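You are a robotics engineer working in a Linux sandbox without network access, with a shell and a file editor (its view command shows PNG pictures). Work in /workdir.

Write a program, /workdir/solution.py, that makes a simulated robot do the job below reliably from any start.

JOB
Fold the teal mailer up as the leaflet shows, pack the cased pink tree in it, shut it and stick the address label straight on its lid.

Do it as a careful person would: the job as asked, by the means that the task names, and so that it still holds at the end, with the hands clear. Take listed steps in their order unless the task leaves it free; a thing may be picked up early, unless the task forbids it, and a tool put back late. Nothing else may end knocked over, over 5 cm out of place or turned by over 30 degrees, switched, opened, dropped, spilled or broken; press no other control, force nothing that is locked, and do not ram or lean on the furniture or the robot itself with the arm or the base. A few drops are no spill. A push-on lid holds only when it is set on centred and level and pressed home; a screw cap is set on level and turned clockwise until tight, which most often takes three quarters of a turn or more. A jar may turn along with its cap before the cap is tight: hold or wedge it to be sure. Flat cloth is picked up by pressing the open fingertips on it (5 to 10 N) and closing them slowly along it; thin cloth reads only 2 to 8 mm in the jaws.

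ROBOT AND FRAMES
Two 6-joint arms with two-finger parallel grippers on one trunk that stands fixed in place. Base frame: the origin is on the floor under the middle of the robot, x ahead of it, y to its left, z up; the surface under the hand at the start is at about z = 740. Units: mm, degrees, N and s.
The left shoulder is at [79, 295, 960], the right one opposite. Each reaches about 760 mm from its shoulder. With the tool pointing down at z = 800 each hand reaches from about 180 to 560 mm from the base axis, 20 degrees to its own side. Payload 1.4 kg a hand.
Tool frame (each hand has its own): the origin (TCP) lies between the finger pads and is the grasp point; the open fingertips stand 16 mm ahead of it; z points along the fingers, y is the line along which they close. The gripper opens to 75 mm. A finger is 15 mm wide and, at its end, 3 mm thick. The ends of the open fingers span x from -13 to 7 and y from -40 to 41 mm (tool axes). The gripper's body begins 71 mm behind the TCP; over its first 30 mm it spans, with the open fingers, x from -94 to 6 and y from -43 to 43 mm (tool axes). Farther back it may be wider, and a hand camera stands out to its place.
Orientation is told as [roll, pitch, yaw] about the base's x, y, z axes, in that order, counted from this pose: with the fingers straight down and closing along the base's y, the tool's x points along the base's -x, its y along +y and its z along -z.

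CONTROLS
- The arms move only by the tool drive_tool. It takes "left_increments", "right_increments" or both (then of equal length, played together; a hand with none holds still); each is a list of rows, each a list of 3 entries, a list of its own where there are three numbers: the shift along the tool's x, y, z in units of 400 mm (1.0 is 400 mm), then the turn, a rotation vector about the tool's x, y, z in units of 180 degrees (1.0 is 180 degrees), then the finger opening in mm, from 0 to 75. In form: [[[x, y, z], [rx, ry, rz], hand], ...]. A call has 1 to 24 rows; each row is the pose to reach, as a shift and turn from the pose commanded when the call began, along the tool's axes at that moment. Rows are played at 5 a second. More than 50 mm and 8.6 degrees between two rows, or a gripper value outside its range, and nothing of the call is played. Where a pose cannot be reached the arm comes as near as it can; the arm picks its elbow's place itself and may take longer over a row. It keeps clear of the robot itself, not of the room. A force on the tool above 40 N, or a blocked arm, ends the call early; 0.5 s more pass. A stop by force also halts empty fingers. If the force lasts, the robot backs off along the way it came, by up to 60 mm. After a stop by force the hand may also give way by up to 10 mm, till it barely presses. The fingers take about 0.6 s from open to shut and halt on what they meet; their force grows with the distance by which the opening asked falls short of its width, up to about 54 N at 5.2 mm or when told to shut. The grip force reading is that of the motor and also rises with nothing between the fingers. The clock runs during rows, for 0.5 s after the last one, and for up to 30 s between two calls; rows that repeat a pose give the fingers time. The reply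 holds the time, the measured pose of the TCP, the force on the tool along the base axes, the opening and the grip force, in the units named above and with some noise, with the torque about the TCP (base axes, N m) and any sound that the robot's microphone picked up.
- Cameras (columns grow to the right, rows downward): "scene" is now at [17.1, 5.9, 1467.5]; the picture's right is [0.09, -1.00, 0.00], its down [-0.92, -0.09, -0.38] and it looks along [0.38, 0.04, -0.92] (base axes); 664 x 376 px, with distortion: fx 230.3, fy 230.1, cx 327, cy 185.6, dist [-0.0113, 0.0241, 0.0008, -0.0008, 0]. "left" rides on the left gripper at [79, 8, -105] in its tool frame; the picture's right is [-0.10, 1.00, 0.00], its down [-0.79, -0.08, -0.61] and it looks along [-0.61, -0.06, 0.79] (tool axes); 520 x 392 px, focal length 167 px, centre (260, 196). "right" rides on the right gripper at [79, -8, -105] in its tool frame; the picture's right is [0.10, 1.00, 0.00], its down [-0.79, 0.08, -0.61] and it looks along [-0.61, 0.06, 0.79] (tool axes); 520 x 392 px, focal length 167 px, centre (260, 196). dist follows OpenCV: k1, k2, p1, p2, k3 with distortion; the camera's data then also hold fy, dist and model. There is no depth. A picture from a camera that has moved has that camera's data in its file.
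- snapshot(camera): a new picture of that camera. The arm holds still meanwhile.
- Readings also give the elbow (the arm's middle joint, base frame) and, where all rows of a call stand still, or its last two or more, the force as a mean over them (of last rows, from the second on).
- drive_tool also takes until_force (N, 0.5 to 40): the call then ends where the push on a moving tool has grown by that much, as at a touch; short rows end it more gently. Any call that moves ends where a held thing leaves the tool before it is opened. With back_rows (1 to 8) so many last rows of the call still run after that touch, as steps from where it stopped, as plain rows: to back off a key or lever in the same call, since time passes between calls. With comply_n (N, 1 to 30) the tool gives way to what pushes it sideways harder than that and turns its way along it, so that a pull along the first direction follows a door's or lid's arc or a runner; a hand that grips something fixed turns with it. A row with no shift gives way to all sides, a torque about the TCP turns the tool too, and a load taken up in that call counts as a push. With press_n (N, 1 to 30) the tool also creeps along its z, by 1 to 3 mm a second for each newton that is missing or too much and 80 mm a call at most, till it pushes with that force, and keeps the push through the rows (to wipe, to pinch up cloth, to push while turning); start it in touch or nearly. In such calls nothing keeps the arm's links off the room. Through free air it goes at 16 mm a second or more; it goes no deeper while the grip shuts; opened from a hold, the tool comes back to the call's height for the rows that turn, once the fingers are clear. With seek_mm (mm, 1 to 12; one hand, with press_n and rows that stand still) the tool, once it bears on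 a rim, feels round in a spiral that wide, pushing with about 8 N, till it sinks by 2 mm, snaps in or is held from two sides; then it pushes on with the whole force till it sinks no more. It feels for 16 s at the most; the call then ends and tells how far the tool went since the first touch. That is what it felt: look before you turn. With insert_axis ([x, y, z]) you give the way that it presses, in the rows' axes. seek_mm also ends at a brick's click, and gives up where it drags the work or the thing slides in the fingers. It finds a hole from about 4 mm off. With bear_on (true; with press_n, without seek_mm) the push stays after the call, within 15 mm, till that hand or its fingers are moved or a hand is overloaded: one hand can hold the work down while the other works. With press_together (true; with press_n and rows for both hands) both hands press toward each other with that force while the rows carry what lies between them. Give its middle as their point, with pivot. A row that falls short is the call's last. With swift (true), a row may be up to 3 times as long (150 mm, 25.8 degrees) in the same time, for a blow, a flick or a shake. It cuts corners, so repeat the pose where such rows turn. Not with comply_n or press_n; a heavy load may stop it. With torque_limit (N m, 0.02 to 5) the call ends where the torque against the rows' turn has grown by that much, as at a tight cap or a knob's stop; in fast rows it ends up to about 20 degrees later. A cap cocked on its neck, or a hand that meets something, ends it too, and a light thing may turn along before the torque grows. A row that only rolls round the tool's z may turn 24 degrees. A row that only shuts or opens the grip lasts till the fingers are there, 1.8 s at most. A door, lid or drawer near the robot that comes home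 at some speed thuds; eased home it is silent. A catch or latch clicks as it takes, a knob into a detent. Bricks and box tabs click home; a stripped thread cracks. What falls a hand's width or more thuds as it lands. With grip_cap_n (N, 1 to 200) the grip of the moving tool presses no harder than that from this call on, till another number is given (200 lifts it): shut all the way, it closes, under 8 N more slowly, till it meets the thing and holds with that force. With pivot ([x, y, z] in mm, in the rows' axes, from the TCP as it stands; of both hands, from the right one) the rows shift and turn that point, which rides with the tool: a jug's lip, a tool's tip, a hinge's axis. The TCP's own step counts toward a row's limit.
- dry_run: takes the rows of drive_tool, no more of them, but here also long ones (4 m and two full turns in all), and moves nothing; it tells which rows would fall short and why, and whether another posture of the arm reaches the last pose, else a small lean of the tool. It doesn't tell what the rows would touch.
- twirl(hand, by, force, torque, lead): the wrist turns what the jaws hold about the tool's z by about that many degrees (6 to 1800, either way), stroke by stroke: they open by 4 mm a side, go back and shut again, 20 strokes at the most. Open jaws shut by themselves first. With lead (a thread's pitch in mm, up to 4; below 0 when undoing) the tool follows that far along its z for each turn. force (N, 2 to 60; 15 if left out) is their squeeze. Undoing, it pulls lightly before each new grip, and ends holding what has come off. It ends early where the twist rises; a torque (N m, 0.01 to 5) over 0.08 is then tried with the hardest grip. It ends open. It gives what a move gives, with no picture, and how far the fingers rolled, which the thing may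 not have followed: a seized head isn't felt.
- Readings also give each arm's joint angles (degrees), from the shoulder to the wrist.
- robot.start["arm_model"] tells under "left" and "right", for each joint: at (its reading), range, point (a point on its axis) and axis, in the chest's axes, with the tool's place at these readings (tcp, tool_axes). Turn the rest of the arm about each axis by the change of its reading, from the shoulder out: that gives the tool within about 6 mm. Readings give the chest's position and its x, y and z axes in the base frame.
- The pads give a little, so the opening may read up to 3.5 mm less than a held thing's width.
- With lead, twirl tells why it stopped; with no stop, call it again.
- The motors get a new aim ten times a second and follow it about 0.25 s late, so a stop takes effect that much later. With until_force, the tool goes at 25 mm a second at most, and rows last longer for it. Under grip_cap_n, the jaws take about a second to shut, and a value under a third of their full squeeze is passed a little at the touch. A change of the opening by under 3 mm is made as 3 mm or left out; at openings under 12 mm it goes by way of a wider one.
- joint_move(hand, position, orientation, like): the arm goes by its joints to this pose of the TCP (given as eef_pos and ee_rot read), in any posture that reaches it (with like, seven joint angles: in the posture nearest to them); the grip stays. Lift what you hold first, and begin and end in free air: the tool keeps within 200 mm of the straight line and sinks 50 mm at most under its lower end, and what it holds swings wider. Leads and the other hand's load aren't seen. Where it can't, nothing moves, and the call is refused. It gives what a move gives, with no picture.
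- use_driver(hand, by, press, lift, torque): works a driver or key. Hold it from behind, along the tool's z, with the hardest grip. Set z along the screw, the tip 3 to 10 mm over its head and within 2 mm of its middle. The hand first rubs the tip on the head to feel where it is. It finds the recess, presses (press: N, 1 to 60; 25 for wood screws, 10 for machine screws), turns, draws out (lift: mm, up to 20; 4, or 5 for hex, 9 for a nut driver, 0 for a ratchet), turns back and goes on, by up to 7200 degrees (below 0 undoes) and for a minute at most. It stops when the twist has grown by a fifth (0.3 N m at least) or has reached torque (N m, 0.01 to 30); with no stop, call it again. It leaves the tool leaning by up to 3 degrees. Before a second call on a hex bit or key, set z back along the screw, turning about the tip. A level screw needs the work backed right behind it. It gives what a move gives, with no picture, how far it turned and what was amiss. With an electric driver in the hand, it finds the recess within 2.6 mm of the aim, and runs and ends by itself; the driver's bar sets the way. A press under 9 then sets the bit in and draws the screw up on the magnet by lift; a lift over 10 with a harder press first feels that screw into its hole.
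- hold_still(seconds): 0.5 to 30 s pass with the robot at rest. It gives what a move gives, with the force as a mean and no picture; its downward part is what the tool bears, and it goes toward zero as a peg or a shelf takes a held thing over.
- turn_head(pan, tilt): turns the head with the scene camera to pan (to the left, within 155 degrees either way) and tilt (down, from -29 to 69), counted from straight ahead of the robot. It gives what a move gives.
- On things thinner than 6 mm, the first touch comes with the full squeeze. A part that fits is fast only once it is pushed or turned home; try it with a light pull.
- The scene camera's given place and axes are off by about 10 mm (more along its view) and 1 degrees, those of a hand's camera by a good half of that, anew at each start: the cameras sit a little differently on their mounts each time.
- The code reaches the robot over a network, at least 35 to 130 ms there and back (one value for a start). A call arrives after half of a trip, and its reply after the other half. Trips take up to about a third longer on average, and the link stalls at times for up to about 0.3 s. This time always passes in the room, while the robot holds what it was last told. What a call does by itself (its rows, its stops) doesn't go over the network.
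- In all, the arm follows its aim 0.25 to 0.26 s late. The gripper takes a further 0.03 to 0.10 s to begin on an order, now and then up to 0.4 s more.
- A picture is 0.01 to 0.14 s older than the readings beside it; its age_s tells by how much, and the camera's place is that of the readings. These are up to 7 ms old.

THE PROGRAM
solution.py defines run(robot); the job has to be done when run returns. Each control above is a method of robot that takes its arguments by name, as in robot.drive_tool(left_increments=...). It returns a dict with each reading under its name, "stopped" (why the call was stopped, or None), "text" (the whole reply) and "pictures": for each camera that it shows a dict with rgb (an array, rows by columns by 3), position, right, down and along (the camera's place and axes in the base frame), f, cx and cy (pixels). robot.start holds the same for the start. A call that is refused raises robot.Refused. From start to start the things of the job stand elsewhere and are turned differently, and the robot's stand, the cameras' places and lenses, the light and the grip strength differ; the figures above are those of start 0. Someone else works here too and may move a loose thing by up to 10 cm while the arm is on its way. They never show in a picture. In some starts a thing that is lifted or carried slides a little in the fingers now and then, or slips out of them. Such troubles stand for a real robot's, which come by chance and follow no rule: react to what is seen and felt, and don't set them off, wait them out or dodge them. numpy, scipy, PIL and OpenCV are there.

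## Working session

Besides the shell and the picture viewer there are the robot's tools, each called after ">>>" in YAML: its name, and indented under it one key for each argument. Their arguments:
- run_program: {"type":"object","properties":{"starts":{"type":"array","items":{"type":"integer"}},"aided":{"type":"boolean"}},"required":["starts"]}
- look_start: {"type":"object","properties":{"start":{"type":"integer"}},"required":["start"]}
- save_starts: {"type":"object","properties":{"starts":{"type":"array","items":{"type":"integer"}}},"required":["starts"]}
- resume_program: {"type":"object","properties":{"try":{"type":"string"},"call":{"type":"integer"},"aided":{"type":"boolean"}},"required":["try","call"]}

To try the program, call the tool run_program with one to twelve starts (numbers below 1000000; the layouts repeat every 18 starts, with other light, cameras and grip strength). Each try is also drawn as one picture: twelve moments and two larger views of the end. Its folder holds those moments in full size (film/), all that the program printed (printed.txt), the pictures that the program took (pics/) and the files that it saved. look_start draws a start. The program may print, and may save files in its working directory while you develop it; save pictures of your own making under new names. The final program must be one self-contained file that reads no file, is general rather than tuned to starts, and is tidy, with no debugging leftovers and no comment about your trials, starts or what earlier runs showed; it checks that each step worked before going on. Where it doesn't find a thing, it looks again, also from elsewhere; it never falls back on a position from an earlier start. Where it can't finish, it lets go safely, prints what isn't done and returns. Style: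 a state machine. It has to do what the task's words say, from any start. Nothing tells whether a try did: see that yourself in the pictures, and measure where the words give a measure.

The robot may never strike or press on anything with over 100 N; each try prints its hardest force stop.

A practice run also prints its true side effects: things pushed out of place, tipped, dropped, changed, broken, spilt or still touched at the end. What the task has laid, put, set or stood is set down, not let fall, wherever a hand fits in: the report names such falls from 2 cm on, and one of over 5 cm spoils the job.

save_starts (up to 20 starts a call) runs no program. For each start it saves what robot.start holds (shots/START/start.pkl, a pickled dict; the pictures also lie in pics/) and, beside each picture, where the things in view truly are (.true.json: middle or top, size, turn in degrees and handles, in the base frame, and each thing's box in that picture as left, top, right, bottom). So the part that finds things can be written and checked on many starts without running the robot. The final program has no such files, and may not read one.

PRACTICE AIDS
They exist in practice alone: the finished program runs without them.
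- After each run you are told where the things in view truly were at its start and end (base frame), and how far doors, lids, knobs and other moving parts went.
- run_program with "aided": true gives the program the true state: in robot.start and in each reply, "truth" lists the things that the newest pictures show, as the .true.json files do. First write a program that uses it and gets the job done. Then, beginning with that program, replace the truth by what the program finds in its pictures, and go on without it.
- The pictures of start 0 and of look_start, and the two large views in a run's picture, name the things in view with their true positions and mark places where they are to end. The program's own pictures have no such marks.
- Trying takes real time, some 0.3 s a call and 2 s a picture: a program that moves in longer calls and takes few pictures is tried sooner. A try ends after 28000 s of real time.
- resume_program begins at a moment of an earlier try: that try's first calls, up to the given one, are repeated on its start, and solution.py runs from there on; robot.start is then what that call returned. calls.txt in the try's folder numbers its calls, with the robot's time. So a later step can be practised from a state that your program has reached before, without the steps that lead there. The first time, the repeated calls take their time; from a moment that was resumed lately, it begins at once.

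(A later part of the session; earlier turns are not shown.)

```bash
cd /workdir; cat src/l_job.py
```

```text
from collections import Counter
from functools import partial
from k_label import *

# ---------------------------------------------------------------------------
# The state machine
# ---------------------------------------------------------------------------

SHUT = {'lid': 90.5, 'back': 90.5, 'tuck': 89, 'left wing': 89, 'right wing': 89}


def on_side(side, angles):
    """Crease angles that are written for the left side, by their names on this one."""
    return {PANELS[SAME_SIDE[side][INDEX[name]]].name: angle for name, angle in angles.items()}


class State:
    """A state's work tells whether it has succeeded; then the next state follows. Otherwise the machine stays,
    or goes back to do the states named in `redo` once more, until the state's tries are used up."""

    def __init__(self, name, work, tries=3, redo=(), optional=False):
        self.name, self.work, self.tries, self.redo, self.optional = name, work, tries, redo, optional


class Fold(State):
    """A hand acts along a path until the first crease of those that it leaves bent has come far enough
    (with `watched`, the sum of so many). Firm creases stay as they are from then on."""

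    def __init__(self, name, makers, act, leaves, enough, side=None, holds=(), any_hand=False, watched=1, firm=False,
                 **more):
        super().__init__(name, self.fold, **more)
        self.makers, self.act, self.leaves, self.enough = makers, act, leaves, enough
        self.sides, self.holds, self.any_hand = [side] if side else list(SIDE), holds, any_hand
        self.watched, self.firm = watched, firm

    def outcome(self, side=None):
        return on_side(side or self.sides[0], self.leaves)

    def reached(self, folds):
        return sum(folds[INDEX[name]] for name in list(self.outcome())[:self.watched]) >= self.enough

    def options(self, folds):
        paths = [(side, make(folds[SAME_SIDE[side]])) for side in self.sides for make in self.makers]
        return [Option(hand, side, path, folds, self.holds) for side, path in paths if path
                for hand in (SIDE if self.any_hand else [side])]

    def fold(self, job):
        belief = job.belief
        if self.reached(belief.folds) and self.name not in job.redo:
            return True
        job.redo.discard(self.name)
        plan = job.arrange(lambda: self.options(belief.folds), job.outlook())
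        hoped = self.outcome(plan.side)
        before = {name: belief.fold(name) for name in hoped}
        bends = plan.path.folds.max(0)[SAME_SIDE[plan.side]]
        sprung = {name: max(before[name], rest_angle(bends[INDEX[name]])) for name in hoped}
        if not self.firm:
            crease = PANELS[SAME_SIDE[plan.side][plan.path.crease]].name
            hoped[crease] = min(hoped[crease], sprung[crease])
        job.doubts = [before, {name: (before[name] + hoped[name]) / 2 for name in hoped}, sprung, hoped]
        if plan.holder:
            job.hold(plan.holder)
        try:
            felt = self.act(job, plan)
        except Trouble:
            job.shunned.append(plan.local[1])
            raise
        for name, angle in (sprung if felt is False else hoped).items():
            belief.expect_fold(name, angle, 1 if felt else 6)
        belief.expect_box(job.drift(plan.holder) @ belief.box if plan.holder else None, 2, 1.2)
        guesses = [] if felt else job.doubts[:3] + job.doubts[3:] * (felt is False)
        job.look(plan.hand, guesses=guesses)
        job.park(plan.hand)
        if plan.holder:
            job.leave(plan.holder)
        if self.firm and felt is not False and self.reached(belief.folds):
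            guesses = []
            for name, angle in hoped.items():
                belief.lock_fold(name, angle)
        job.review(guesses)
        job.doubts = []
        return self.reached(belief.folds)


class Job(Labeller):
    def __init__(self, robot):
        super().__init__(robot)
        self.index, self.failures, self.doubts, self.redo = 0, Counter(), [], set()

    def run(self):
        while self.index < len(STATES):
            state = STATES[self.index]
            try:
                worked = state.work(self)
            except Trouble as trouble:
                print(f'{state.name}: {trouble}')
                worked = False
                self.recover()
            self.failures[state.name] += not worked
            spent = self.failures[state.name] >= state.tries
            if worked or spent and state.optional:
                self.index, self.shunned = self.index + 1, []
            elif spent:
                print('Not done:', '; '.join(state.name for state in STATES[self.index:]))
                return
            elif state.redo:
                self.index, self.redo = [state.name for state in STATES].index(state.redo[0]), set(state.redo)
        print('The mailer is folded, packed, shut and labelled.')

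    def recover(self):
        """Let go, first with the hand that presses less, and see how things stand."""
        for hand in sorted(SIDE, key=lambda hand: -self.arms[hand].force[2]):
            self.back_off(hand)
            with suppress(Trouble):
                self.park(hand)
        self.belief.expect_box(None, 6, 4)
        with suppress(Trouble):
            self.review(self.doubts)
        self.doubts = []

    def outlook(self):
        """The options of the next few folds, for the creases as they will then stand."""
        folds = self.belief.folds
        for i, state in enumerate(STATES[self.index:self.index + 6]):
            if isinstance(state, Fold) and not state.reached(folds):
                if i:
                    yield state.options(folds)
                folds = creased(folds, **state.outcome())

    def mount_cameras(self):
        """Find where the hands' cameras sit."""
        for hand, s in SIDE.items():
            arm, best = self.arms[hand], 0
            for y, pitch in ((250, -45), (150, -25), (330, -10)):
                if best < 0.8:
                    self.travel(hand, posed((420, s * y, 1020), pitch=pitch))
                    shots = []
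                    for gap in (0, 40, 75):
                        self.grip(hand, gap)
                        shots.append((self.snapshot(hand), arm.opening))
                    mount, share = fit_mount(arm.given_mount, shots)
                    if share > best:
                        arm.mount, best = mount, share
            self.park(hand)
            if best < 0.5:
                return False
        return True

    def survey(self):
        """Find the mailer, and look at it from many sides, which shows how the arms truly stand."""
        view, camera = self.overview()
        self.room = Room(view, camera)
        self.belief.expect_box(find_mailer(view, camera, self.belief.folds, self.both_arms()), 8, 4)
        if not self.look(views={'scene': view}).good:
            return False
        middle = apply(self.belief.box, (30, 0, 0))
        for hand, s in SIDE.items():
            for x, y, z, yaw, pitch, roll in ((20, 60, 150, -20, -10, 0), (-20, 60, 110, -80, -15, 20),
                                              (0, 30, 100, -80, -15, -25), (20, 40, 90, 30, -10, -20),
                                              (30, 0, 80, -20, -30, 25), (-40, 90, 90, -120, 0, 0)):
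                poses = posed(middle + (x, s * y, z) + grid((0, 50, 100), (0, s * 70), (0, 40)), s * yaw, pitch, s * roll)
                q = self.belief.joints(hand, poses)
                fine = (joint_margin(q) > 5) & (self.clearance(hand, q, 75).min(-1) > 15)
                if fine.any():
                    self.travel(hand, poses[fine.argmax()], 75)
                    self.look(hand)
            self.park(hand)
        self.review()
        self.room = Room(*self.overview())
        for name in FINDERS:
            if getattr(self.room, name) is None:
                self.seek(name)
        return self.room.tree is not None and self.room.feeder is not None

    def clear_table(self):
        """Set the case aside, if that makes room for the work."""
        if self.room.tree is None and not self.seek('tree'):
            return False
        places = self.lay_bys()
        for place in places[self.remoteness(places) > self.remoteness(self.room.tree) + 50][:200:5]:
            if self.case_plan(place):
                self.move_case(place)
                self.review()
                break
        return True

    def seat_side(self, side):
        """A side that has closed without a click is pressed home."""
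        if not self.belief.locked[INDEX[f'{side} inner']]:
            plan = self.arrange(lambda: [Option(hand, side, side_press(self.folds(side)), self.belief.folds)
                                         for hand in SIDE])
            if self.press_home(plan):
                for name, angle in on_side(side, CLOSED_SIDE).items():
                    self.belief.lock_fold(name, angle)
            self.belief.expect_box(None, 2, 1)
            self.review()
        return self.belief.locked[INDEX[f'{side} inner']]

    def packed(self):
        view, camera = self.overview()
        near = spot(self.belief.box @ PACKED) + grid(*2 * [np.arange(-24, 25, 8)], (-10, 0, 10, 170, 180, 190))
        return TREE_IN_MAILER.find(Tints(view), camera, near) is not None

    def pack(self):
        if not self.packed():
            if not self.seek('tree'):
                return False
            path = partial(case_path, target=PACKED)
            self.arrange(lambda: self.deliveries('tree', path, 2, self.belief.folds), self.outlook())
            self.move_case(self.belief.box @ PACKED)
            self.belief.expect_box(None, 2, 1)
            self.review()
        self.room.tree = None
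        return self.packed()

    def line_up(self):
        """Once it is shut the mailer cannot be steered, so it has to lie well for the label too."""
        def jobs():
            shut = creased(self.belief.folds, **SHUT)
            return STATES[self.index + 1].options(self.belief.folds), self.deliveries('feeder', label_path, 3, shut)

        def fine():
            return all(self.cast(options, self.belief.box, -0.5) for options in jobs())

        if not fine():
            first, second = jobs()
            self.bring(self.best_spot(first, [second]))
        return fine()

    def label_on_lid(self):
        view, camera = self.overview()
        near = spot(self.belief.box @ STUCK) + grid(*2 * [np.arange(-32, 33, 8)], np.arange(-20, 21, 10))
        return LABEL_ON_LID.find(Tints(view), camera, near) is not None

    def label(self):
        if not self.label_on_lid():
            seen = self.see_label()
            if seen is None:
                self.seek('feeder')
                return False
            self.room.feeder = seen
            plan = self.errand('feeder', label_path)
            if plan is None:
                raise Trouble('no hand can bring the label')
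            self.take_label(plan)
            self.lay_label(plan)
        return self.label_on_lid()

    def smooth(self):
        folds = self.belief.folds
        plan = self.cast([Option(hand, 'left', dab_path(folds), folds) for hand in SIDE], self.belief.box, -2)
        if plan is None:
            return False
        self.dab(plan)
        self.review()
        return self.label_on_lid()


def back_rolls(last):
    """A maker for rolls of the back wall up to an angle, while that is a gain."""
    return lambda folds: back_roll(folds, last) if rest_angle(last) > folds[INDEX['back']] + 12 else None


SPREAD_HOLD, FIRM_HOLD = partial(fingertip_hold, gap=64), partial(fingertip_hold, gap=64, press=20)
ANY_HOLD = (SPREAD_HOLD, fingertip_hold, front_hold)
CLOSED_SIDE = {'left inner': 100, 'left top': 80, 'left outer': 89.6, 'left front ear': 89.5, 'left back ear': 89.5,
               'front': 89, 'back': 85.5}
STATES = [
    State('find where the cameras sit', Job.mount_cameras, tries=2),
    State('survey the table', Job.survey),
    State('make room', Job.clear_table, optional=True),
    *[Fold(f'lift the {side} edge', [side_pinch], Job.pinch, {'left inner': 24}, 14, side, tries=5) for side in SIDE],
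    Fold('crease the front wall', [front_pinch], Job.pinch, {'front': 40}, 31, holds=ANY_HOLD, tries=6),
    Fold('raise the front wall', [front_roll], Job.roll, {'front': 79}, 66, tries=4),
    Fold('crease the back wall', [back_pinch], Job.pinch, {'back': 12}, 8, holds=ANY_HOLD, tries=5),
    Fold('raise the back wall', [back_rolls(last) for last in (138, 120, 100)], partial(Job.roll, stiffness=3.4),
         {'back': 74, 'lid': 3, 'left wing': 5}, 62, holds=ANY_HOLD, tries=5),
    Fold('set the back wall', [partial(wall_poke, wall='back')], partial(Job.poke, stiffness=3, weight=18),
         {'back': 86, 'left back ear': -12, 'right back ear': -12}, 79, holds=[FIRM_HOLD], optional=True),
    *[Fold(f'fold in the {side} {wall} ear', [partial(ear_poke, wall=wall)], partial(Job.poke, stiffness=1.7),
           {f'left {wall} ear': 79}, 66, side, ANY_HOLD, tries=4) for side in SIDE for wall in ('back', 'front')],
    Fold('straighten the back wall', [partial(wall_poke, wall='back', last=97)], partial(Job.poke, stiffness=3),
         {'back': 86}, 84, holds=ANY_HOLD[::-1], tries=1, optional=True),
    *[state for side in SIDE for state in (
        Fold(f'crease the top of the {side} side', [top_roll], Job.roll_top,
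             {'left top': 52, 'left inner': 20, 'left outer': 24}, 54, side, [front_hold], watched=2, tries=4),
        Fold(f'close the {side} side', [side_close], Job.close_side, CLOSED_SIDE, 92, side, [front_hold], firm=True,
             tries=4),
        State(f'press the {side} side home', partial(Job.seat_side, side=side), redo=[f'close the {side} side'],
              optional=True))],
    State('pack the tree', Job.pack, tries=5),
    Fold('bend the tuck flap', [tuck_poke], partial(Job.poke, stiffness=3.5), {'tuck': 70}, 52, holds=[wing_hold],
         firm=True, tries=4),
    *[Fold(f'bend the {side} wing', [wing_poke], partial(Job.poke, stiffness=3), {'left wing': 87}, 76, side,
           [tuck_hold], firm=True, tries=5) for side in SIDE],
    State('line the mailer up', Job.line_up, optional=True),
    Fold('shut the lid', [lid_close], Job.close_lid, SHUT, 82, firm=True, tries=4,
         redo=['bend the left wing', 'bend the right wing']),
    State('lay the label on the lid', Job.label),
    State('press the label down', Job.smooth)]


def run(robot):
    Job(robot).run()
```

```bash
cd /workdir; cat src/g_paths.py; cat src/f_plan.py
```

```text
from f_plan import *

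# ---------------------------------------------------------------------------
# The paths that fold the mailer
# ---------------------------------------------------------------------------

OVERBEND = 138.0   # card keeps about six tenths of a bend, so a wall bent this far stands nearly upright
PACKED = shift(0, 0, CARD) @ spin(0, 0, 90)   # the case in the mailer


def rest_angle(bend):
    """Where a crease comes to rest after a bend."""
    return max(0.64 * (bend - 10), 0)


def renewable(maker):
    """The path can be made again for other crease angles."""
    def make(folds, *rest, **named):
        path = maker(folds, *rest, **named)
        path.renew = lambda folds: maker(folds, *rest, **named)
        return path
    return make


def finger_corner(side, gap):
    return HEEL + (0, side * 0.52 * gap, 0)


def choices(*options):
    return grid(*options).T


def pinch_path(folds, point, yaw, inner, width, run_up, crease, touching, pitch, shove):
    """One finger presses `run_up` short of a point of a crease, the other takes the edge `width` beyond it.
    The hand rolls over and the edge rises with it, while the pressing finger slides into the crease.
    `inner` is the side of the tool that the pressing finger is on. A crease that is still flat is the hardest:
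    it wants the whole fingertip against the edge, so a small pitch, and the arm shoves the edge in."""
    def stage(roll, height=0, slack=0):
        short = np.interp(roll, (16, 36), (run_up, 0))
        gap = (width * cosd(rest) + short + slack - 3) / 1.04
        place = shift(np.add(point, (0, 0, height + 2.5 * sind(roll))))
        pose = place @ posed(short * inward, yaw, pitch, -inner * roll, finger_corner(inner, gap))
        return pose, gap, creased(folds, **{crease: max(roll, 0) + rest})

    rest, inward = folds[INDEX[crease]], apply(spin(0, 0, yaw), (0, inner, 0))
    return Path([stage(-2.5, height, 7) for height in (40, 6, 0)]
                + [stage(roll) for roll in (-2.5, 4, 10, 16, 22, 29, 36)] + [stage(47, slack=-4)], touching,
                bias=-pitch * (0.15 if rest < 6 else 0.01), contact=finger_corner(inner, width),
                press=2 * [0] + 9 * [16], shove=inward * (shove if rest < 6 else 2.5))


PITCHES = (-1, -5, -10, -17, -25, -35)


def front_pinch(folds):
    along, pitch = choices((-40, 30, 70), PITCHES)
    return pinch_path(folds, vec(-59, along, CARD), -90, 1, 57.6, 16, 'front',
                      ('bottom', 'front', 'left front ear', 'right front ear'), pitch, 8)


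def back_pinch(folds):
    """The outer finger stands in the notch between an ear and a wing."""
    return pinch_path(folds, (61.9, 105, CARD), -86, -1, 50.8, 14, 'back',
                      ('left outer', 'bottom', 'back', 'left back ear', 'left wing'), np.array(PITCHES), 8)


def side_pinch(folds):
    return pinch_path(folds, (-10, 153, CARD), 0, -1, 55.5, 8, 'left inner', ('left outer', 'left top', 'left inner'),
                      np.array(PITCHES), 2.5)


@renewable
def front_roll(folds):
    """The hand takes the raised front wall and turns with it."""
    def stage(wall, depth, gap, lead=0, back_off=0):
        state = creased(folds, front=wall)
        hold = posed(vec(-59 - depth, along, CARD / 2), -90, pitch, 90 - lead) @ shift(0, 0, -back_off)
        return frame_of('front', state) @ hold, gap, state

    along, pitch = choices((-50, -25, 25, 50, 70), (5, -5, -15, -25, -35, -45))
    rest = folds[INDEX['front']]
    lead = np.clip(75 - rest, 0, 36)
    return Path([stage(rest, 44, 30, lead, 30), stage(rest, 44, 30, lead)]
                + [stage(a, 38, 3) for a in np.linspace(rest + lead, OVERBEND, 8)]
                + [stage(a, 38, 3) for a in np.linspace(OVERBEND, 86, 5)[1:]] + [stage(86, 38, 30, 0, 45)],
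                ('front', 'left front ear', 'right front ear'), press=2)


@renewable
def back_roll(folds, last=OVERBEND):
    """The hand takes a wing and carries the lid round the back wall's crease, so that the lid stays straight."""
    pitch, bend = choices(np.arange(-15, -80, -5), (0, 12, 25))

    def stage(angle, back_off, gap):
        state = creased(folds, back=angle)
        wing = nudge(vec(0, 0, 0, bend * np.clip((90 - angle) / 60, 0, 1), 0, 0), (0, 76.5, CARD / 2))
        hold = posed((186, 100, CARD / 2), -90, pitch, -90)
        return frame_of('lid', state) @ shift(-back_off * hold[:, :3, 2]) @ wing @ hold, gap, state

    rest = folds[INDEX['back']]
    crease = apply(inv(stage(90, 0, 3)[0]), (59, 85, 59))
    return Path([stage(rest, 50, 36), stage(rest, 0, 36)]
                + [stage(a, 0, 3) for a in np.linspace(rest, last, 12)]
                + [stage(a, 0, 3) for a in np.linspace(last, 0.62 * last, 6)[1:]] + [stage(0.62 * last, 50, 36)],
                ('left wing', 'lid', 'tuck'), bias=bend / 10 + (OVERBEND - last) / 4, contact=crease)


def poke_path(folds, name, point, last, inset=0):
    """A fingertip pushes a panel round its crease, and may move in toward it by `inset`."""
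    def stage(angle, away):
        state = creased(folds, **{name: angle})
        M = frame_of(name, state)
        return poking(apply(M, (point[0], point[1] - inset * min(angle / 60, 1), -away)), M[:3, 2]), 0, state

    rest = folds[INDEX[name]]
    angles = np.linspace(rest, last, int((last - rest) / 19) + 2)
    return Path([stage(rest, 14)] + [stage(a, 0) for a in angles], free=True)


def ear_poke(folds, wall, last=138):
    """The push is low on the ear, where it hardly leans the wall."""
    return poke_path(folds, f'left {wall} ear', (75 if wall == 'back' else -75, 124), last)


def wall_poke(folds, wall, last=140, along=70):
    return poke_path(folds, wall, (104 if wall == 'back' else -104, along), last)


SIDE_PANELS = ('left outer', 'left top', 'left inner', 'left front ear', 'left back ear')


def top_roll(folds):
    """The side's narrow top bends only if it is clamped. One finger slides under the inner wall as far as the
    top's crease; the hand bends that crease over, and then raises the side."""
    along, pitch = choices((-45, -35, -25, -15), (-10, -16, -22, -28))

    def slide(y, z, gap):
        return posed(vec(along, y, z), 0, pitch, -58, finger_corner(1, gap)), gap, folds

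    def clamp(outer, top, gap=3, back_off=0):
        state = creased(folds, left_outer=outer, left_top=top, left_inner=0)
        hold = posed(vec(along, 146.6 + back_off, CARD / 2), 0, pitch, -90, HEEL)
        return frame_of('left top', state) @ hold, gap, state

    return Path([slide(228, 16, 34), slide(212, 5, 34), slide(185, 4, 30), slide(162, 3.5, 16), slide(147, 3.5, 9)]
                + [clamp(*angles) for angles in ((3, 29), (3, 50), (2, 72), (1, 95), (0, 115), (3, 93), (15, 76),
                                                 (30, 68), (45, 62), (58, 56), (32, 60))]
                + [clamp(32, 60, 24, 70)], SIDE_PANELS, snug=9, press=6 * [0] + 4 * [7] + 7 * [0])


@renewable
def side_close(folds):
    """The open hand straddles the side, leaning out, and its outer finger brings the outer wall upright.
    The inner finger then takes the inner wall round and down; leaning in, the hand seats the tabs."""
    along, pitch = choices((-5, -20, 10), (0, -10, -20, -30, -40))

    def stage(outer, lean=42, gap=75, depth=11, bend=None, clear=0):
        state = creased(folds, left_outer=outer, **({'left_top': 80, 'left_inner': bend} if bend else {}))
        slope = max(outer, 48)
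        point = vec(along, 89.5 + 58 * cosd(outer) - depth * cosd(slope) + clear,
                    max(1.3 + 58 * sind(outer) - depth * sind(slope), 3))
        return posed(point, 0, pitch, -lean, finger_corner(1, gap)), gap, state

    rest = folds[INDEX['left outer']]
    start = stage(rest, clear=9)
    return Path([(start[0] @ shift(0, 0, -75), *start[1:]), start] + [stage(a) for a in np.linspace(rest, 90, 5)]
                + [stage(90, *rest) for rest in ((42, 48), (20, 46, 12, 10), (0, 46, 14, 30), (0, 39, 27, 52),
                                                 (0, 29, 36, 70), (-8, 20, 38, 86, 4), (-8, 14, 38, 100, 4),
                                                 (8, 10, 34, 100), (0, 9, 26, 100), (-14, 9, 26, 100, 3),
                                                 (0, 24, -15, 100))],
                SIDE_PANELS, snug=4, contact=finger_corner(1, 48), press=15 * [0] + [16, 16, 0])


def side_press(folds):
    """The shut fingers stand across the top of a closed side."""
    yaw, pitch, roll = choices((90, -90), (-10, -4, 4, 10), np.arange(-40, 41, 10))
    return Path([(posed((0, 83, WALL + z), yaw, pitch, roll), 0, folds) for z in (25, 1)], SIDE_PANELS,
                bias=abs(pitch) / 5 + abs(roll) / 20, press=(0, 24))


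@renewable
def wing_hold(folds, passing):
    """The hand takes the lid across the crease of a flat wing, clear of the tuck flap's way."""
    along, flip, slant = choices((180, 192, 204), (1, -1), (30, 40, 50, 60, 70))
    take = frame_of('lid', folds) @ posed(vec(along, 64, CARD / 2), -90 * flip, -slant * flip, -90 * flip)
    return Path([(take @ shift(0, 0, -75), 34, folds), (take, 34, folds), (take, 3, folds)], ('lid', 'left wing'),
                bias=-along / 30, press=4, passing=passing, contact=PAD)


@renewable
def tuck_hold(folds, passing):
    """The hand takes the tuck flap, which keeps the lid from leaning."""
    along, flip, pitch = choices((-35, -15, 10), (1, -1), np.arange(-48, 49, 12))
    clear, take = (frame_of('tuck', folds) @ posed(vec(x, along, CARD / 2), -90 * flip, pitch, -90 * flip)
                   for x in (305, 245))
    return Path([(clear, 30, folds), (take, 30, folds), (take, 3, folds)], ['tuck'],
                bias=along / 15 + abs(pitch) / 40, press=5, passing=passing, contact=PAD, lever=0.5)


def tuck_poke(folds, last=110):
    """The tuck flap is bent no more than needed: its spring against the front wall keeps the lid shut."""
    return poke_path(folds, 'tuck', (274, -20), last)


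def wing_poke(folds, last=155):
    """A wing has to stand square by itself, or it catches on the side as the lid comes down."""
    return poke_path(folds, 'left wing', (180, 117), last, 5)


@renewable
def lid_close(folds):
    """One finger goes down behind the lid while the other draws the tuck flap in. Held so, the lid is turned
    until the flap is behind the front wall; the finger on the lid then presses it home."""
    along, flip, pitch = choices((-35, -10, 15), (1, -1), (-40, -28, -15, -3, 12))

    def stage(depth, gap, clear, lean, lid, tuck):
        state = creased(folds, lid=lid, tuck=tuck)
        pose = posed(vec(231.5 - depth, along, -clear), -90 * flip, pitch, -flip * (90 + lean), HEEL)
        return frame_of('lid', state) @ pose @ shift(0, -0.52 * gap * flip, 0), gap, state

    def drawn(tuck, lid, clear=0, lean=20, reach=30):
        """The front fingertip is on the flap, `reach` from its crease."""
        across = CARD / 2 * (1 - cosd(tuck)) + reach * sind(tuck) + clear
        depth = across * sind(lean) / cosd(lean) - reach * cosd(tuck) - CARD / 2 * sind(tuck)
        return stage(depth, across / cosd(lean) / 1.04, clear, lean, lid, tuck)

    lid, tuck = folds[INDEX['lid']], folds[INDEX['tuck']]
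    touch = drawn(tuck, lid, 4)
    return Path([(touch[0] @ shift(0, 0, -back), *touch[1:]) for back in (60, 10)]
                + [drawn(tuck + share * (110 - tuck), lid, clear) for share, clear in ((0.35, 4), (0.7, 3), (1, 0))]
                + [drawn(110, angle) for angle in np.linspace(lid, 69, 6)[1:]]
                + [stage(*rest) for rest in ((23, 44, 0, 42, 72, 100), (23, 62, 0, 70, 76, 99), (23, 64, 0, 84, 90, 90),
                                             (23, 64, 45, 84, 90, 90))],
                ('lid', 'tuck'), bias=abs(pitch) / 40 + abs(along) / 30, contact=PAD, snug=2, press=10)


def hold_path(folds, points, touching, press, lean=52, count=1, passing=(), gap=0):
    """The fingertips come down on one of the points and stay there for `count` stages."""
    turns = posed((0, 0, 0), *choices(range(0, 360, 15), range(-50, 51, 10)), at=np.zeros(3)) if gap else TURNS[::3]
    turns = turns[turns[:, 2, 2] < -cosd(lean)]
    poses = np.concatenate([poking(np.array(point), np.array([0, 0, -1.0]), turns) for point in points])
    if gap:
        tips = carry(poses, TIP + grid([0], (-gap / 2 - 6, gap / 2 + 6), [0])) * (1, 1, 0)
        poses = poses[card_distance(folded(folds), tips, [PANELS[INDEX[name]] for name in touching]).min(0).max(1) < 1]
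    return Path([(shift(0, 0, 12) @ poses, gap, folds)] + count * [(poses, gap, folds)], touching, press=press,
                passing=passing)


@renewable
def handle_path(folds, count=2, press=0, passing=()):
    """The hand takes the raised front wall from above, and keeps it upright until `count` stages are over."""
    along, flip, pitch = choices((-50, -38, -26, 26, 38, 55), (1, -1), (-50, -42, -34, -24, -10, 5, 20, 35))
    upright = creased(folds, front=90)
    take, keep = (frame_of('front', state) @ posed(vec(-93, along, CARD / 2), -90 * flip, pitch, 90 * flip)
                  for state in (folds, upright))
    above = shift(52 * frame_of('front', folds)[:3, :3] @ (-1, 0, 0)) @ take
    return Path([(above, 26, folds), (take, 26, folds)] + (count - 1) * [(keep, 3, upright)],
                ['front'] + [ear for ear in ('left front ear', 'right front ear') if folds[INDEX[ear]] < 20],
                bias=abs(pitch + 10) / 40, press=press, passing=passing, contact=PAD)


def moving(folds, passing):
    return RIDES_ON @ np.ptp(np.vstack([folds, passing]), axis=0) > 0


def front_hold(folds, passing):
    if folds[INDEX['front']] > 60 and not moving(folds, passing)[INDEX['front']]:
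        return handle_path(folds, press=9, passing=passing)


def fingertip_hold(folds, passing, gap=0, press=15):
    """Fingertips press on a panel that lies flat. Only spread ones keep the mailer from turning."""
    points, moves = [(0, -45, CARD), (0, 45, CARD)], moving(folds, passing)
    for side, s in SIDE.items():
        if folds[INDEX[f'{side} outer']] < 8 and not moves[INDEX[f'{side} inner']]:
            points += [(x, y * s, CARD) for x, y in ((-20, 115), (20, 115), (0, 112), (0, 132))]
    touching = [p.name for p, m, angle in zip(PANELS, moves, folds)
                if not m and angle < 8 and p.name.endswith(('bottom', 'outer'))]
    return hold_path(folds, points, touching, press, passing=passing, gap=gap)


def case_path(folds, origin, target):
    """The hand comes down on the tree's case, and sets it down elsewhere. Its pitch stays as it is;
    a roll that it needs for reach goes, since the case settles between the pads."""
    flip, pitch, roll, turn = choices((0, 180), np.arange(-40, 41, 10), (0, -12, 12, -24, 24), (0, 180))
    take = origin @ posed((0, 0, 25), flip, pitch, roll, at=PAD)
    put = target @ posed((0, 0, 25), flip + turn, pitch, at=PAD)
    return Path([(take @ shift(0, 0, -70), 75, folds), (take, 75, folds), (put, 63, folds),
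                 (shift(0, 0, 75) @ put, 63, folds)], bias=abs(pitch) / 20 + abs(roll) / 3)
from copy import copy
from e_body import *

# ---------------------------------------------------------------------------
# Choosing how a hand is turned. Paths are written for the mailer's left side, in its
# frame; for the right side they are mirrored.
# ---------------------------------------------------------------------------

MIRROR = {'left': np.eye(4), 'right': np.diag([1.0, -1.0, 1.0, 1.0])}
SAME_SIDE = {'left': np.arange(len(PANELS)),
             'right': np.array([INDEX[' '.join(OTHER.get(word, word) for word in p.name.split())] for p in PANELS])}
FINGER_DEPTH = np.tile(16 - FINGER_BALLS[:, 2], 2)
ROOM_NEEDED = np.r_[np.interp(FINGER_DEPTH, (3, 11, 22, 68), (-3, -1.5, 0, 4)), np.full(len(BODY_BALLS), 6),
                    np.full(sum(map(len, ARM_BALLS)), 12)]
LID_PANELS = [panel for panel, rides in zip(PANELS, RIDES_ON) if rides[INDEX['lid']]]
TIP_CORNERS = np.array([(x, y, 16.0) for x in (-8, 6) for y in (-1.7, 1.7)])
TURNS = np.array([posed((0, 0, 0), yaw, pitch, roll, at=np.zeros(3))
                  for yaw in range(-180, 180, 15) for pitch in range(-60, 61, 10) for roll in range(-60, 61, 10)
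                  if np.hypot(pitch, roll) < 66])


def mirrored(side, poses):
    return MIRROR[side] @ poses @ MIRROR[side]


def pressing(newtons):
    return np.array([0.0, 0.0, -newtons])


def creased(folds, **angles):
    folds = folds.copy()
    for name, angle in angles.items():
        folds[INDEX[name.replace('_', ' ')]] = angle
    return folds


def frame_of(name, folds):
    return folded(folds)[INDEX[name]]


def poking(point, direction, turns=TURNS):
    """Poses of a shut hand, turned every way, whose foremost corner touches a point."""
    corners = carry(turns, TIP_CORNERS)
    depth = corners @ direction
    weight = np.exp(depth - depth.max(-1, keepdims=True))
    middle = (corners * weight[..., None]).sum(-2) / weight.sum(-1, keepdims=True)
    return shift(point - middle - (depth.max(-1) - middle @ direction)[..., None] * direction) @ turns


def crowding(spare):
    return np.exp(-np.maximum(spare, -30) / 3)


class Path:
    """Stages of a move, each with the poses that the tool could take (its ways), its opening and the crease
    angles. After the first, the fingers may touch the panels named; at its last stage the hand also keeps clear of the card
    in the passing states.
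    A snug path may come that much nearer to the card. A free path may change from one way to another.
    Where the hand presses down, it also exerts the force `shove`.
    A hand that holds the mailer takes the share `lever` of the other's push."""

    def __init__(self, stages, touching=(), free=False, bias=0.0, contact=TIP, press=0, shove=(0, 0, 0), passing=(),
                 snug=0, lever=1):
        poses, gaps, folds = zip(*stages)
        self.poses = np.array(np.broadcast_arrays(*poses)).reshape(len(stages), -1, 4, 4)
        self.gaps, self.folds = np.array(gaps, float), np.array(folds)
        self.touching, self.free, self.contact = touching, free, contact
        self.press, self.presses = np.max(press), np.broadcast_to(press, len(stages))
        self.shove, self.passing, self.lever, self.renew = np.array(shove, float), passing, lever, None
        self.crease = np.ptp(self.folds, axis=0).argmax()
        self.slack, self.cost = np.full((2, *self.poses.shape[:2]), -99.0)
        needed = (RADII + ROOM_NEEDED)[:HAND_BALLS]
        for i, (poses, gap, folds) in enumerate(zip(self.poses, self.gaps, self.folds)):
            centres = hand_balls(poses, gap)
            ways = np.flatnonzero((centres[..., 2] - needed).min(1) > -3)
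            centres = centres[ways]
            card = np.min([card_distance(folded(state), centres) for state in self.states(i)], 0) + snug
            card[[INDEX[name] for name in touching if i], :, :FINGERS] = 99
            spare = np.minimum(card.min(0), centres[..., 2])
            self.slack[i, ways], self.cost[i, ways] = (spare - needed).min(1), crowding(spare - needed).sum(1)
        self.cost += bias
        if not free:
            self.slack[:] = self.slack.min(0)

    def part(self, stages):
        part = copy(self)
        for name in ('poses', 'gaps', 'folds', 'presses', 'slack', 'cost'):
            setattr(part, name, getattr(self, name)[stages].copy())
        return part

    def states(self, i):
        return [self.folds[i], *(self.passing if i == len(self.folds) - 1 else ())]

    def surroundings(self, body, hand, side, boxes, i, ways):
        """Joint angles, their margins, the arm's balls and their spare room, for ways of a stage."""
        q, gap = body.belief.joints(hand, boxes @ mirrored(side, self.poses[i, ways])), self.gaps[i]
        margin = joint_margin(q) - 4
        reached = margin > -3
        centres = body.belief.balls(hand, q[reached], gap)[0]
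        spare = np.minimum(body.room.obstacles(centres) - np.maximum(ROOM_NEEDED, 5),
                           beyond(PLATE, centres) - ROOM_NEEDED) - RADII
        if self.presses[i]:
            force = pressing(self.presses[i]) + (boxes @ MIRROR[side])[..., :3, :3] @ self.shove
            command = loaded(hand, q[reached], TIP, np.broadcast_to(force, (len(q), 3))[reached])
            margin[reached] = np.minimum(margin[reached], joint_margin(command) - 3)
            spare = np.minimum(spare, beyond(PLATE, arm_balls(hand, command, gap)[0]) - RADII - 6)
        return q, margin, reached, centres, spare

    def leeway(self, body, hand, side, boxes):
        """Roughly, how much room (up to 12) the joints and the surroundings leave for each of many poses of the mailer."""
        def room(i, which, ways):
            _, margin, reached, centres, spare = self.surroundings(body, hand, side, boxes[which], i, ways)
            wrist = carry(inv(boxes)[which[reached]], centres[:, -3:])
            card = card_distance(folded(self.folds[i][SAME_SIDE[side]]), wrist, LID_PANELS).min(0)
            spare[:, -3:] = np.minimum(spare[:, -3:], card - (RADII + ROOM_NEEDED)[-3:])
            margin[reached] = np.minimum(margin[reached], spare.min(-1, initial=99) / 2)
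            return margin

        stages = np.unique(np.rint(np.r_[np.linspace(0, len(self.poses) - 1, 5), 1, self.presses.argmax(),
                                         self.folds.sum(1).argmax()]))
        limit = np.full(len(boxes), 12.0)
        for group in stages.astype(int).reshape((-1, 1) if self.free else (1, -1))[::-1]:
            ways = np.flatnonzero(self.slack[group[0]] >= 0)
            ways, best = ways[::1 + len(ways) // 70], np.zeros(len(boxes))
            for batch in (ways[k::5] for k in range(5)):
                which, way = grid(np.flatnonzero(best < limit), batch).astype(int).T
                margin = limit[which]
                for i in group:
                    hopeful = margin > best[which]
                    which, way, margin = which[hopeful], way[hopeful], margin[hopeful]
                    if len(which):
                        margin = np.minimum(margin, room(i, which, way))
                np.maximum.at(best, which, margin)
            limit = best
        return limit


class Plan:
    """The best way along a path for a hand and a pose of the mailer; its slack is below 0 where it is too tight."""

    def __init__(self, body, hand, side, path, box, others):
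        self.hand, self.side, self.path, self.belief, self.holder = hand, side, path, body.belief, None
        self.slack, self.cost, self.slacks = -99.0, 1e6, np.full(path.slack.shape[1], -99.0)
        slack, cost = np.full(path.slack.shape, -99.0), np.full(path.slack.shape, 1e6)
        q = np.zeros(slack.shape + (6,))
        for i, box in enumerate(np.broadcast_to(box, (len(slack), 4, 4))):
            ways = np.flatnonzero((path.slack[i] > -3) & (path.free or slack[:i].min(0, initial=0) > -3))
            q[i, ways], margin, reached, centres, spare = path.surroundings(body, hand, side, box, i, ways)
            ways, margin = ways[reached], margin[reached]
            if not len(ways):
                return
            other = ball_distance(centres, *(others[i] if isinstance(others, list) else others))
            spare = np.minimum(spare, other - 10 - RADII - ROOM_NEEDED)
            for state in path.states(i):
                card = card_distance(box @ folded(state[SAME_SIDE[side]]), centres[:, HAND_BALLS:]).min(0)
                spare[:, HAND_BALLS:] = np.minimum(spare[:, HAND_BALLS:], card - (RADII + ROOM_NEEDED)[HAND_BALLS:])
            slack[i, ways] = np.minimum(np.minimum(spare.min(1), margin), path.slack[i, ways])
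            cost[i, ways] = (path.cost[i, ways] + crowding(spare).sum(1) + crowding(spare.min(1) / 5)
                             + crowding(margin) + 3 * crowding(margin / 2.7) + 30 * (slack[i, ways] < 0))
        for pose in body.shunned:
            cost += 3 * np.exp(-(norm(rotvec(inv(pose) @ mirrored(side, path.poses[1]))) / 12) ** 2)
        self.ways = self.smoothest(cost) if path.free else np.full(len(cost), cost.sum(0).argmin())
        stages = np.arange(len(cost))
        self.local, self.q = mirrored(side, path.poses[stages, self.ways]), q[stages, self.ways]
        self.contact = apply(MIRROR[side], np.broadcast_to(path.contact, (cost.shape[1], 3))[self.ways[-1]])
        self.slack, self.cost, self.slacks = slack[stages, self.ways].min(), cost[stages, self.ways].mean(), slack.min(0)
        if norm(rotvec(inv(self.local[:-1]) @ self.local[1:])).max() > 45 and path.free:
            self.slack = -99.0

    def smoothest(self, cost):
        """The cheapest sequence of ways that turns little from stage to stage."""
        kept = np.argsort(cost, 1)[:, :500]
        turns = [self.path.poses[i, ways, :3, :3].reshape(-1, 9) for i, ways in enumerate(kept)]
        total, back = cost[0, kept[0]], []
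        for i in range(1, len(cost)):
            angle = np.degrees(np.arccos(np.clip((turns[i] @ turns[i - 1].T - 1) / 2, -1, 1)))
            sums = total + (angle / 12) ** 2 + 1e3 * (angle > 27)
            back.append(sums.argmin(1))
            total = sums.min(1) + cost[i, kept[i]]
        choice = [total.argmin()]
        for link in back[::-1]:
            choice.append(link[choice[-1]])
        return kept[np.arange(len(cost)), choice[::-1]]

    def refresh(self):
        """Keep the way, but follow the creases as they are now believed to stand."""
        if self.path.renew:
            path = self.path.renew(self.belief.folds[SAME_SIDE[self.side]])
            self.local = mirrored(self.side, path.poses[np.arange(len(self.ways)), self.ways])

    @property
    def poses(self):
        """The poses in the room, for the place where the mailer is now believed to be."""
        return self.belief.box @ self.local

    def balls(self):
        """The arm's balls at each stage."""
        return [self.belief.balls(self.hand, q, gap) for q, gap in zip(self.q, self.path.gaps)]
```

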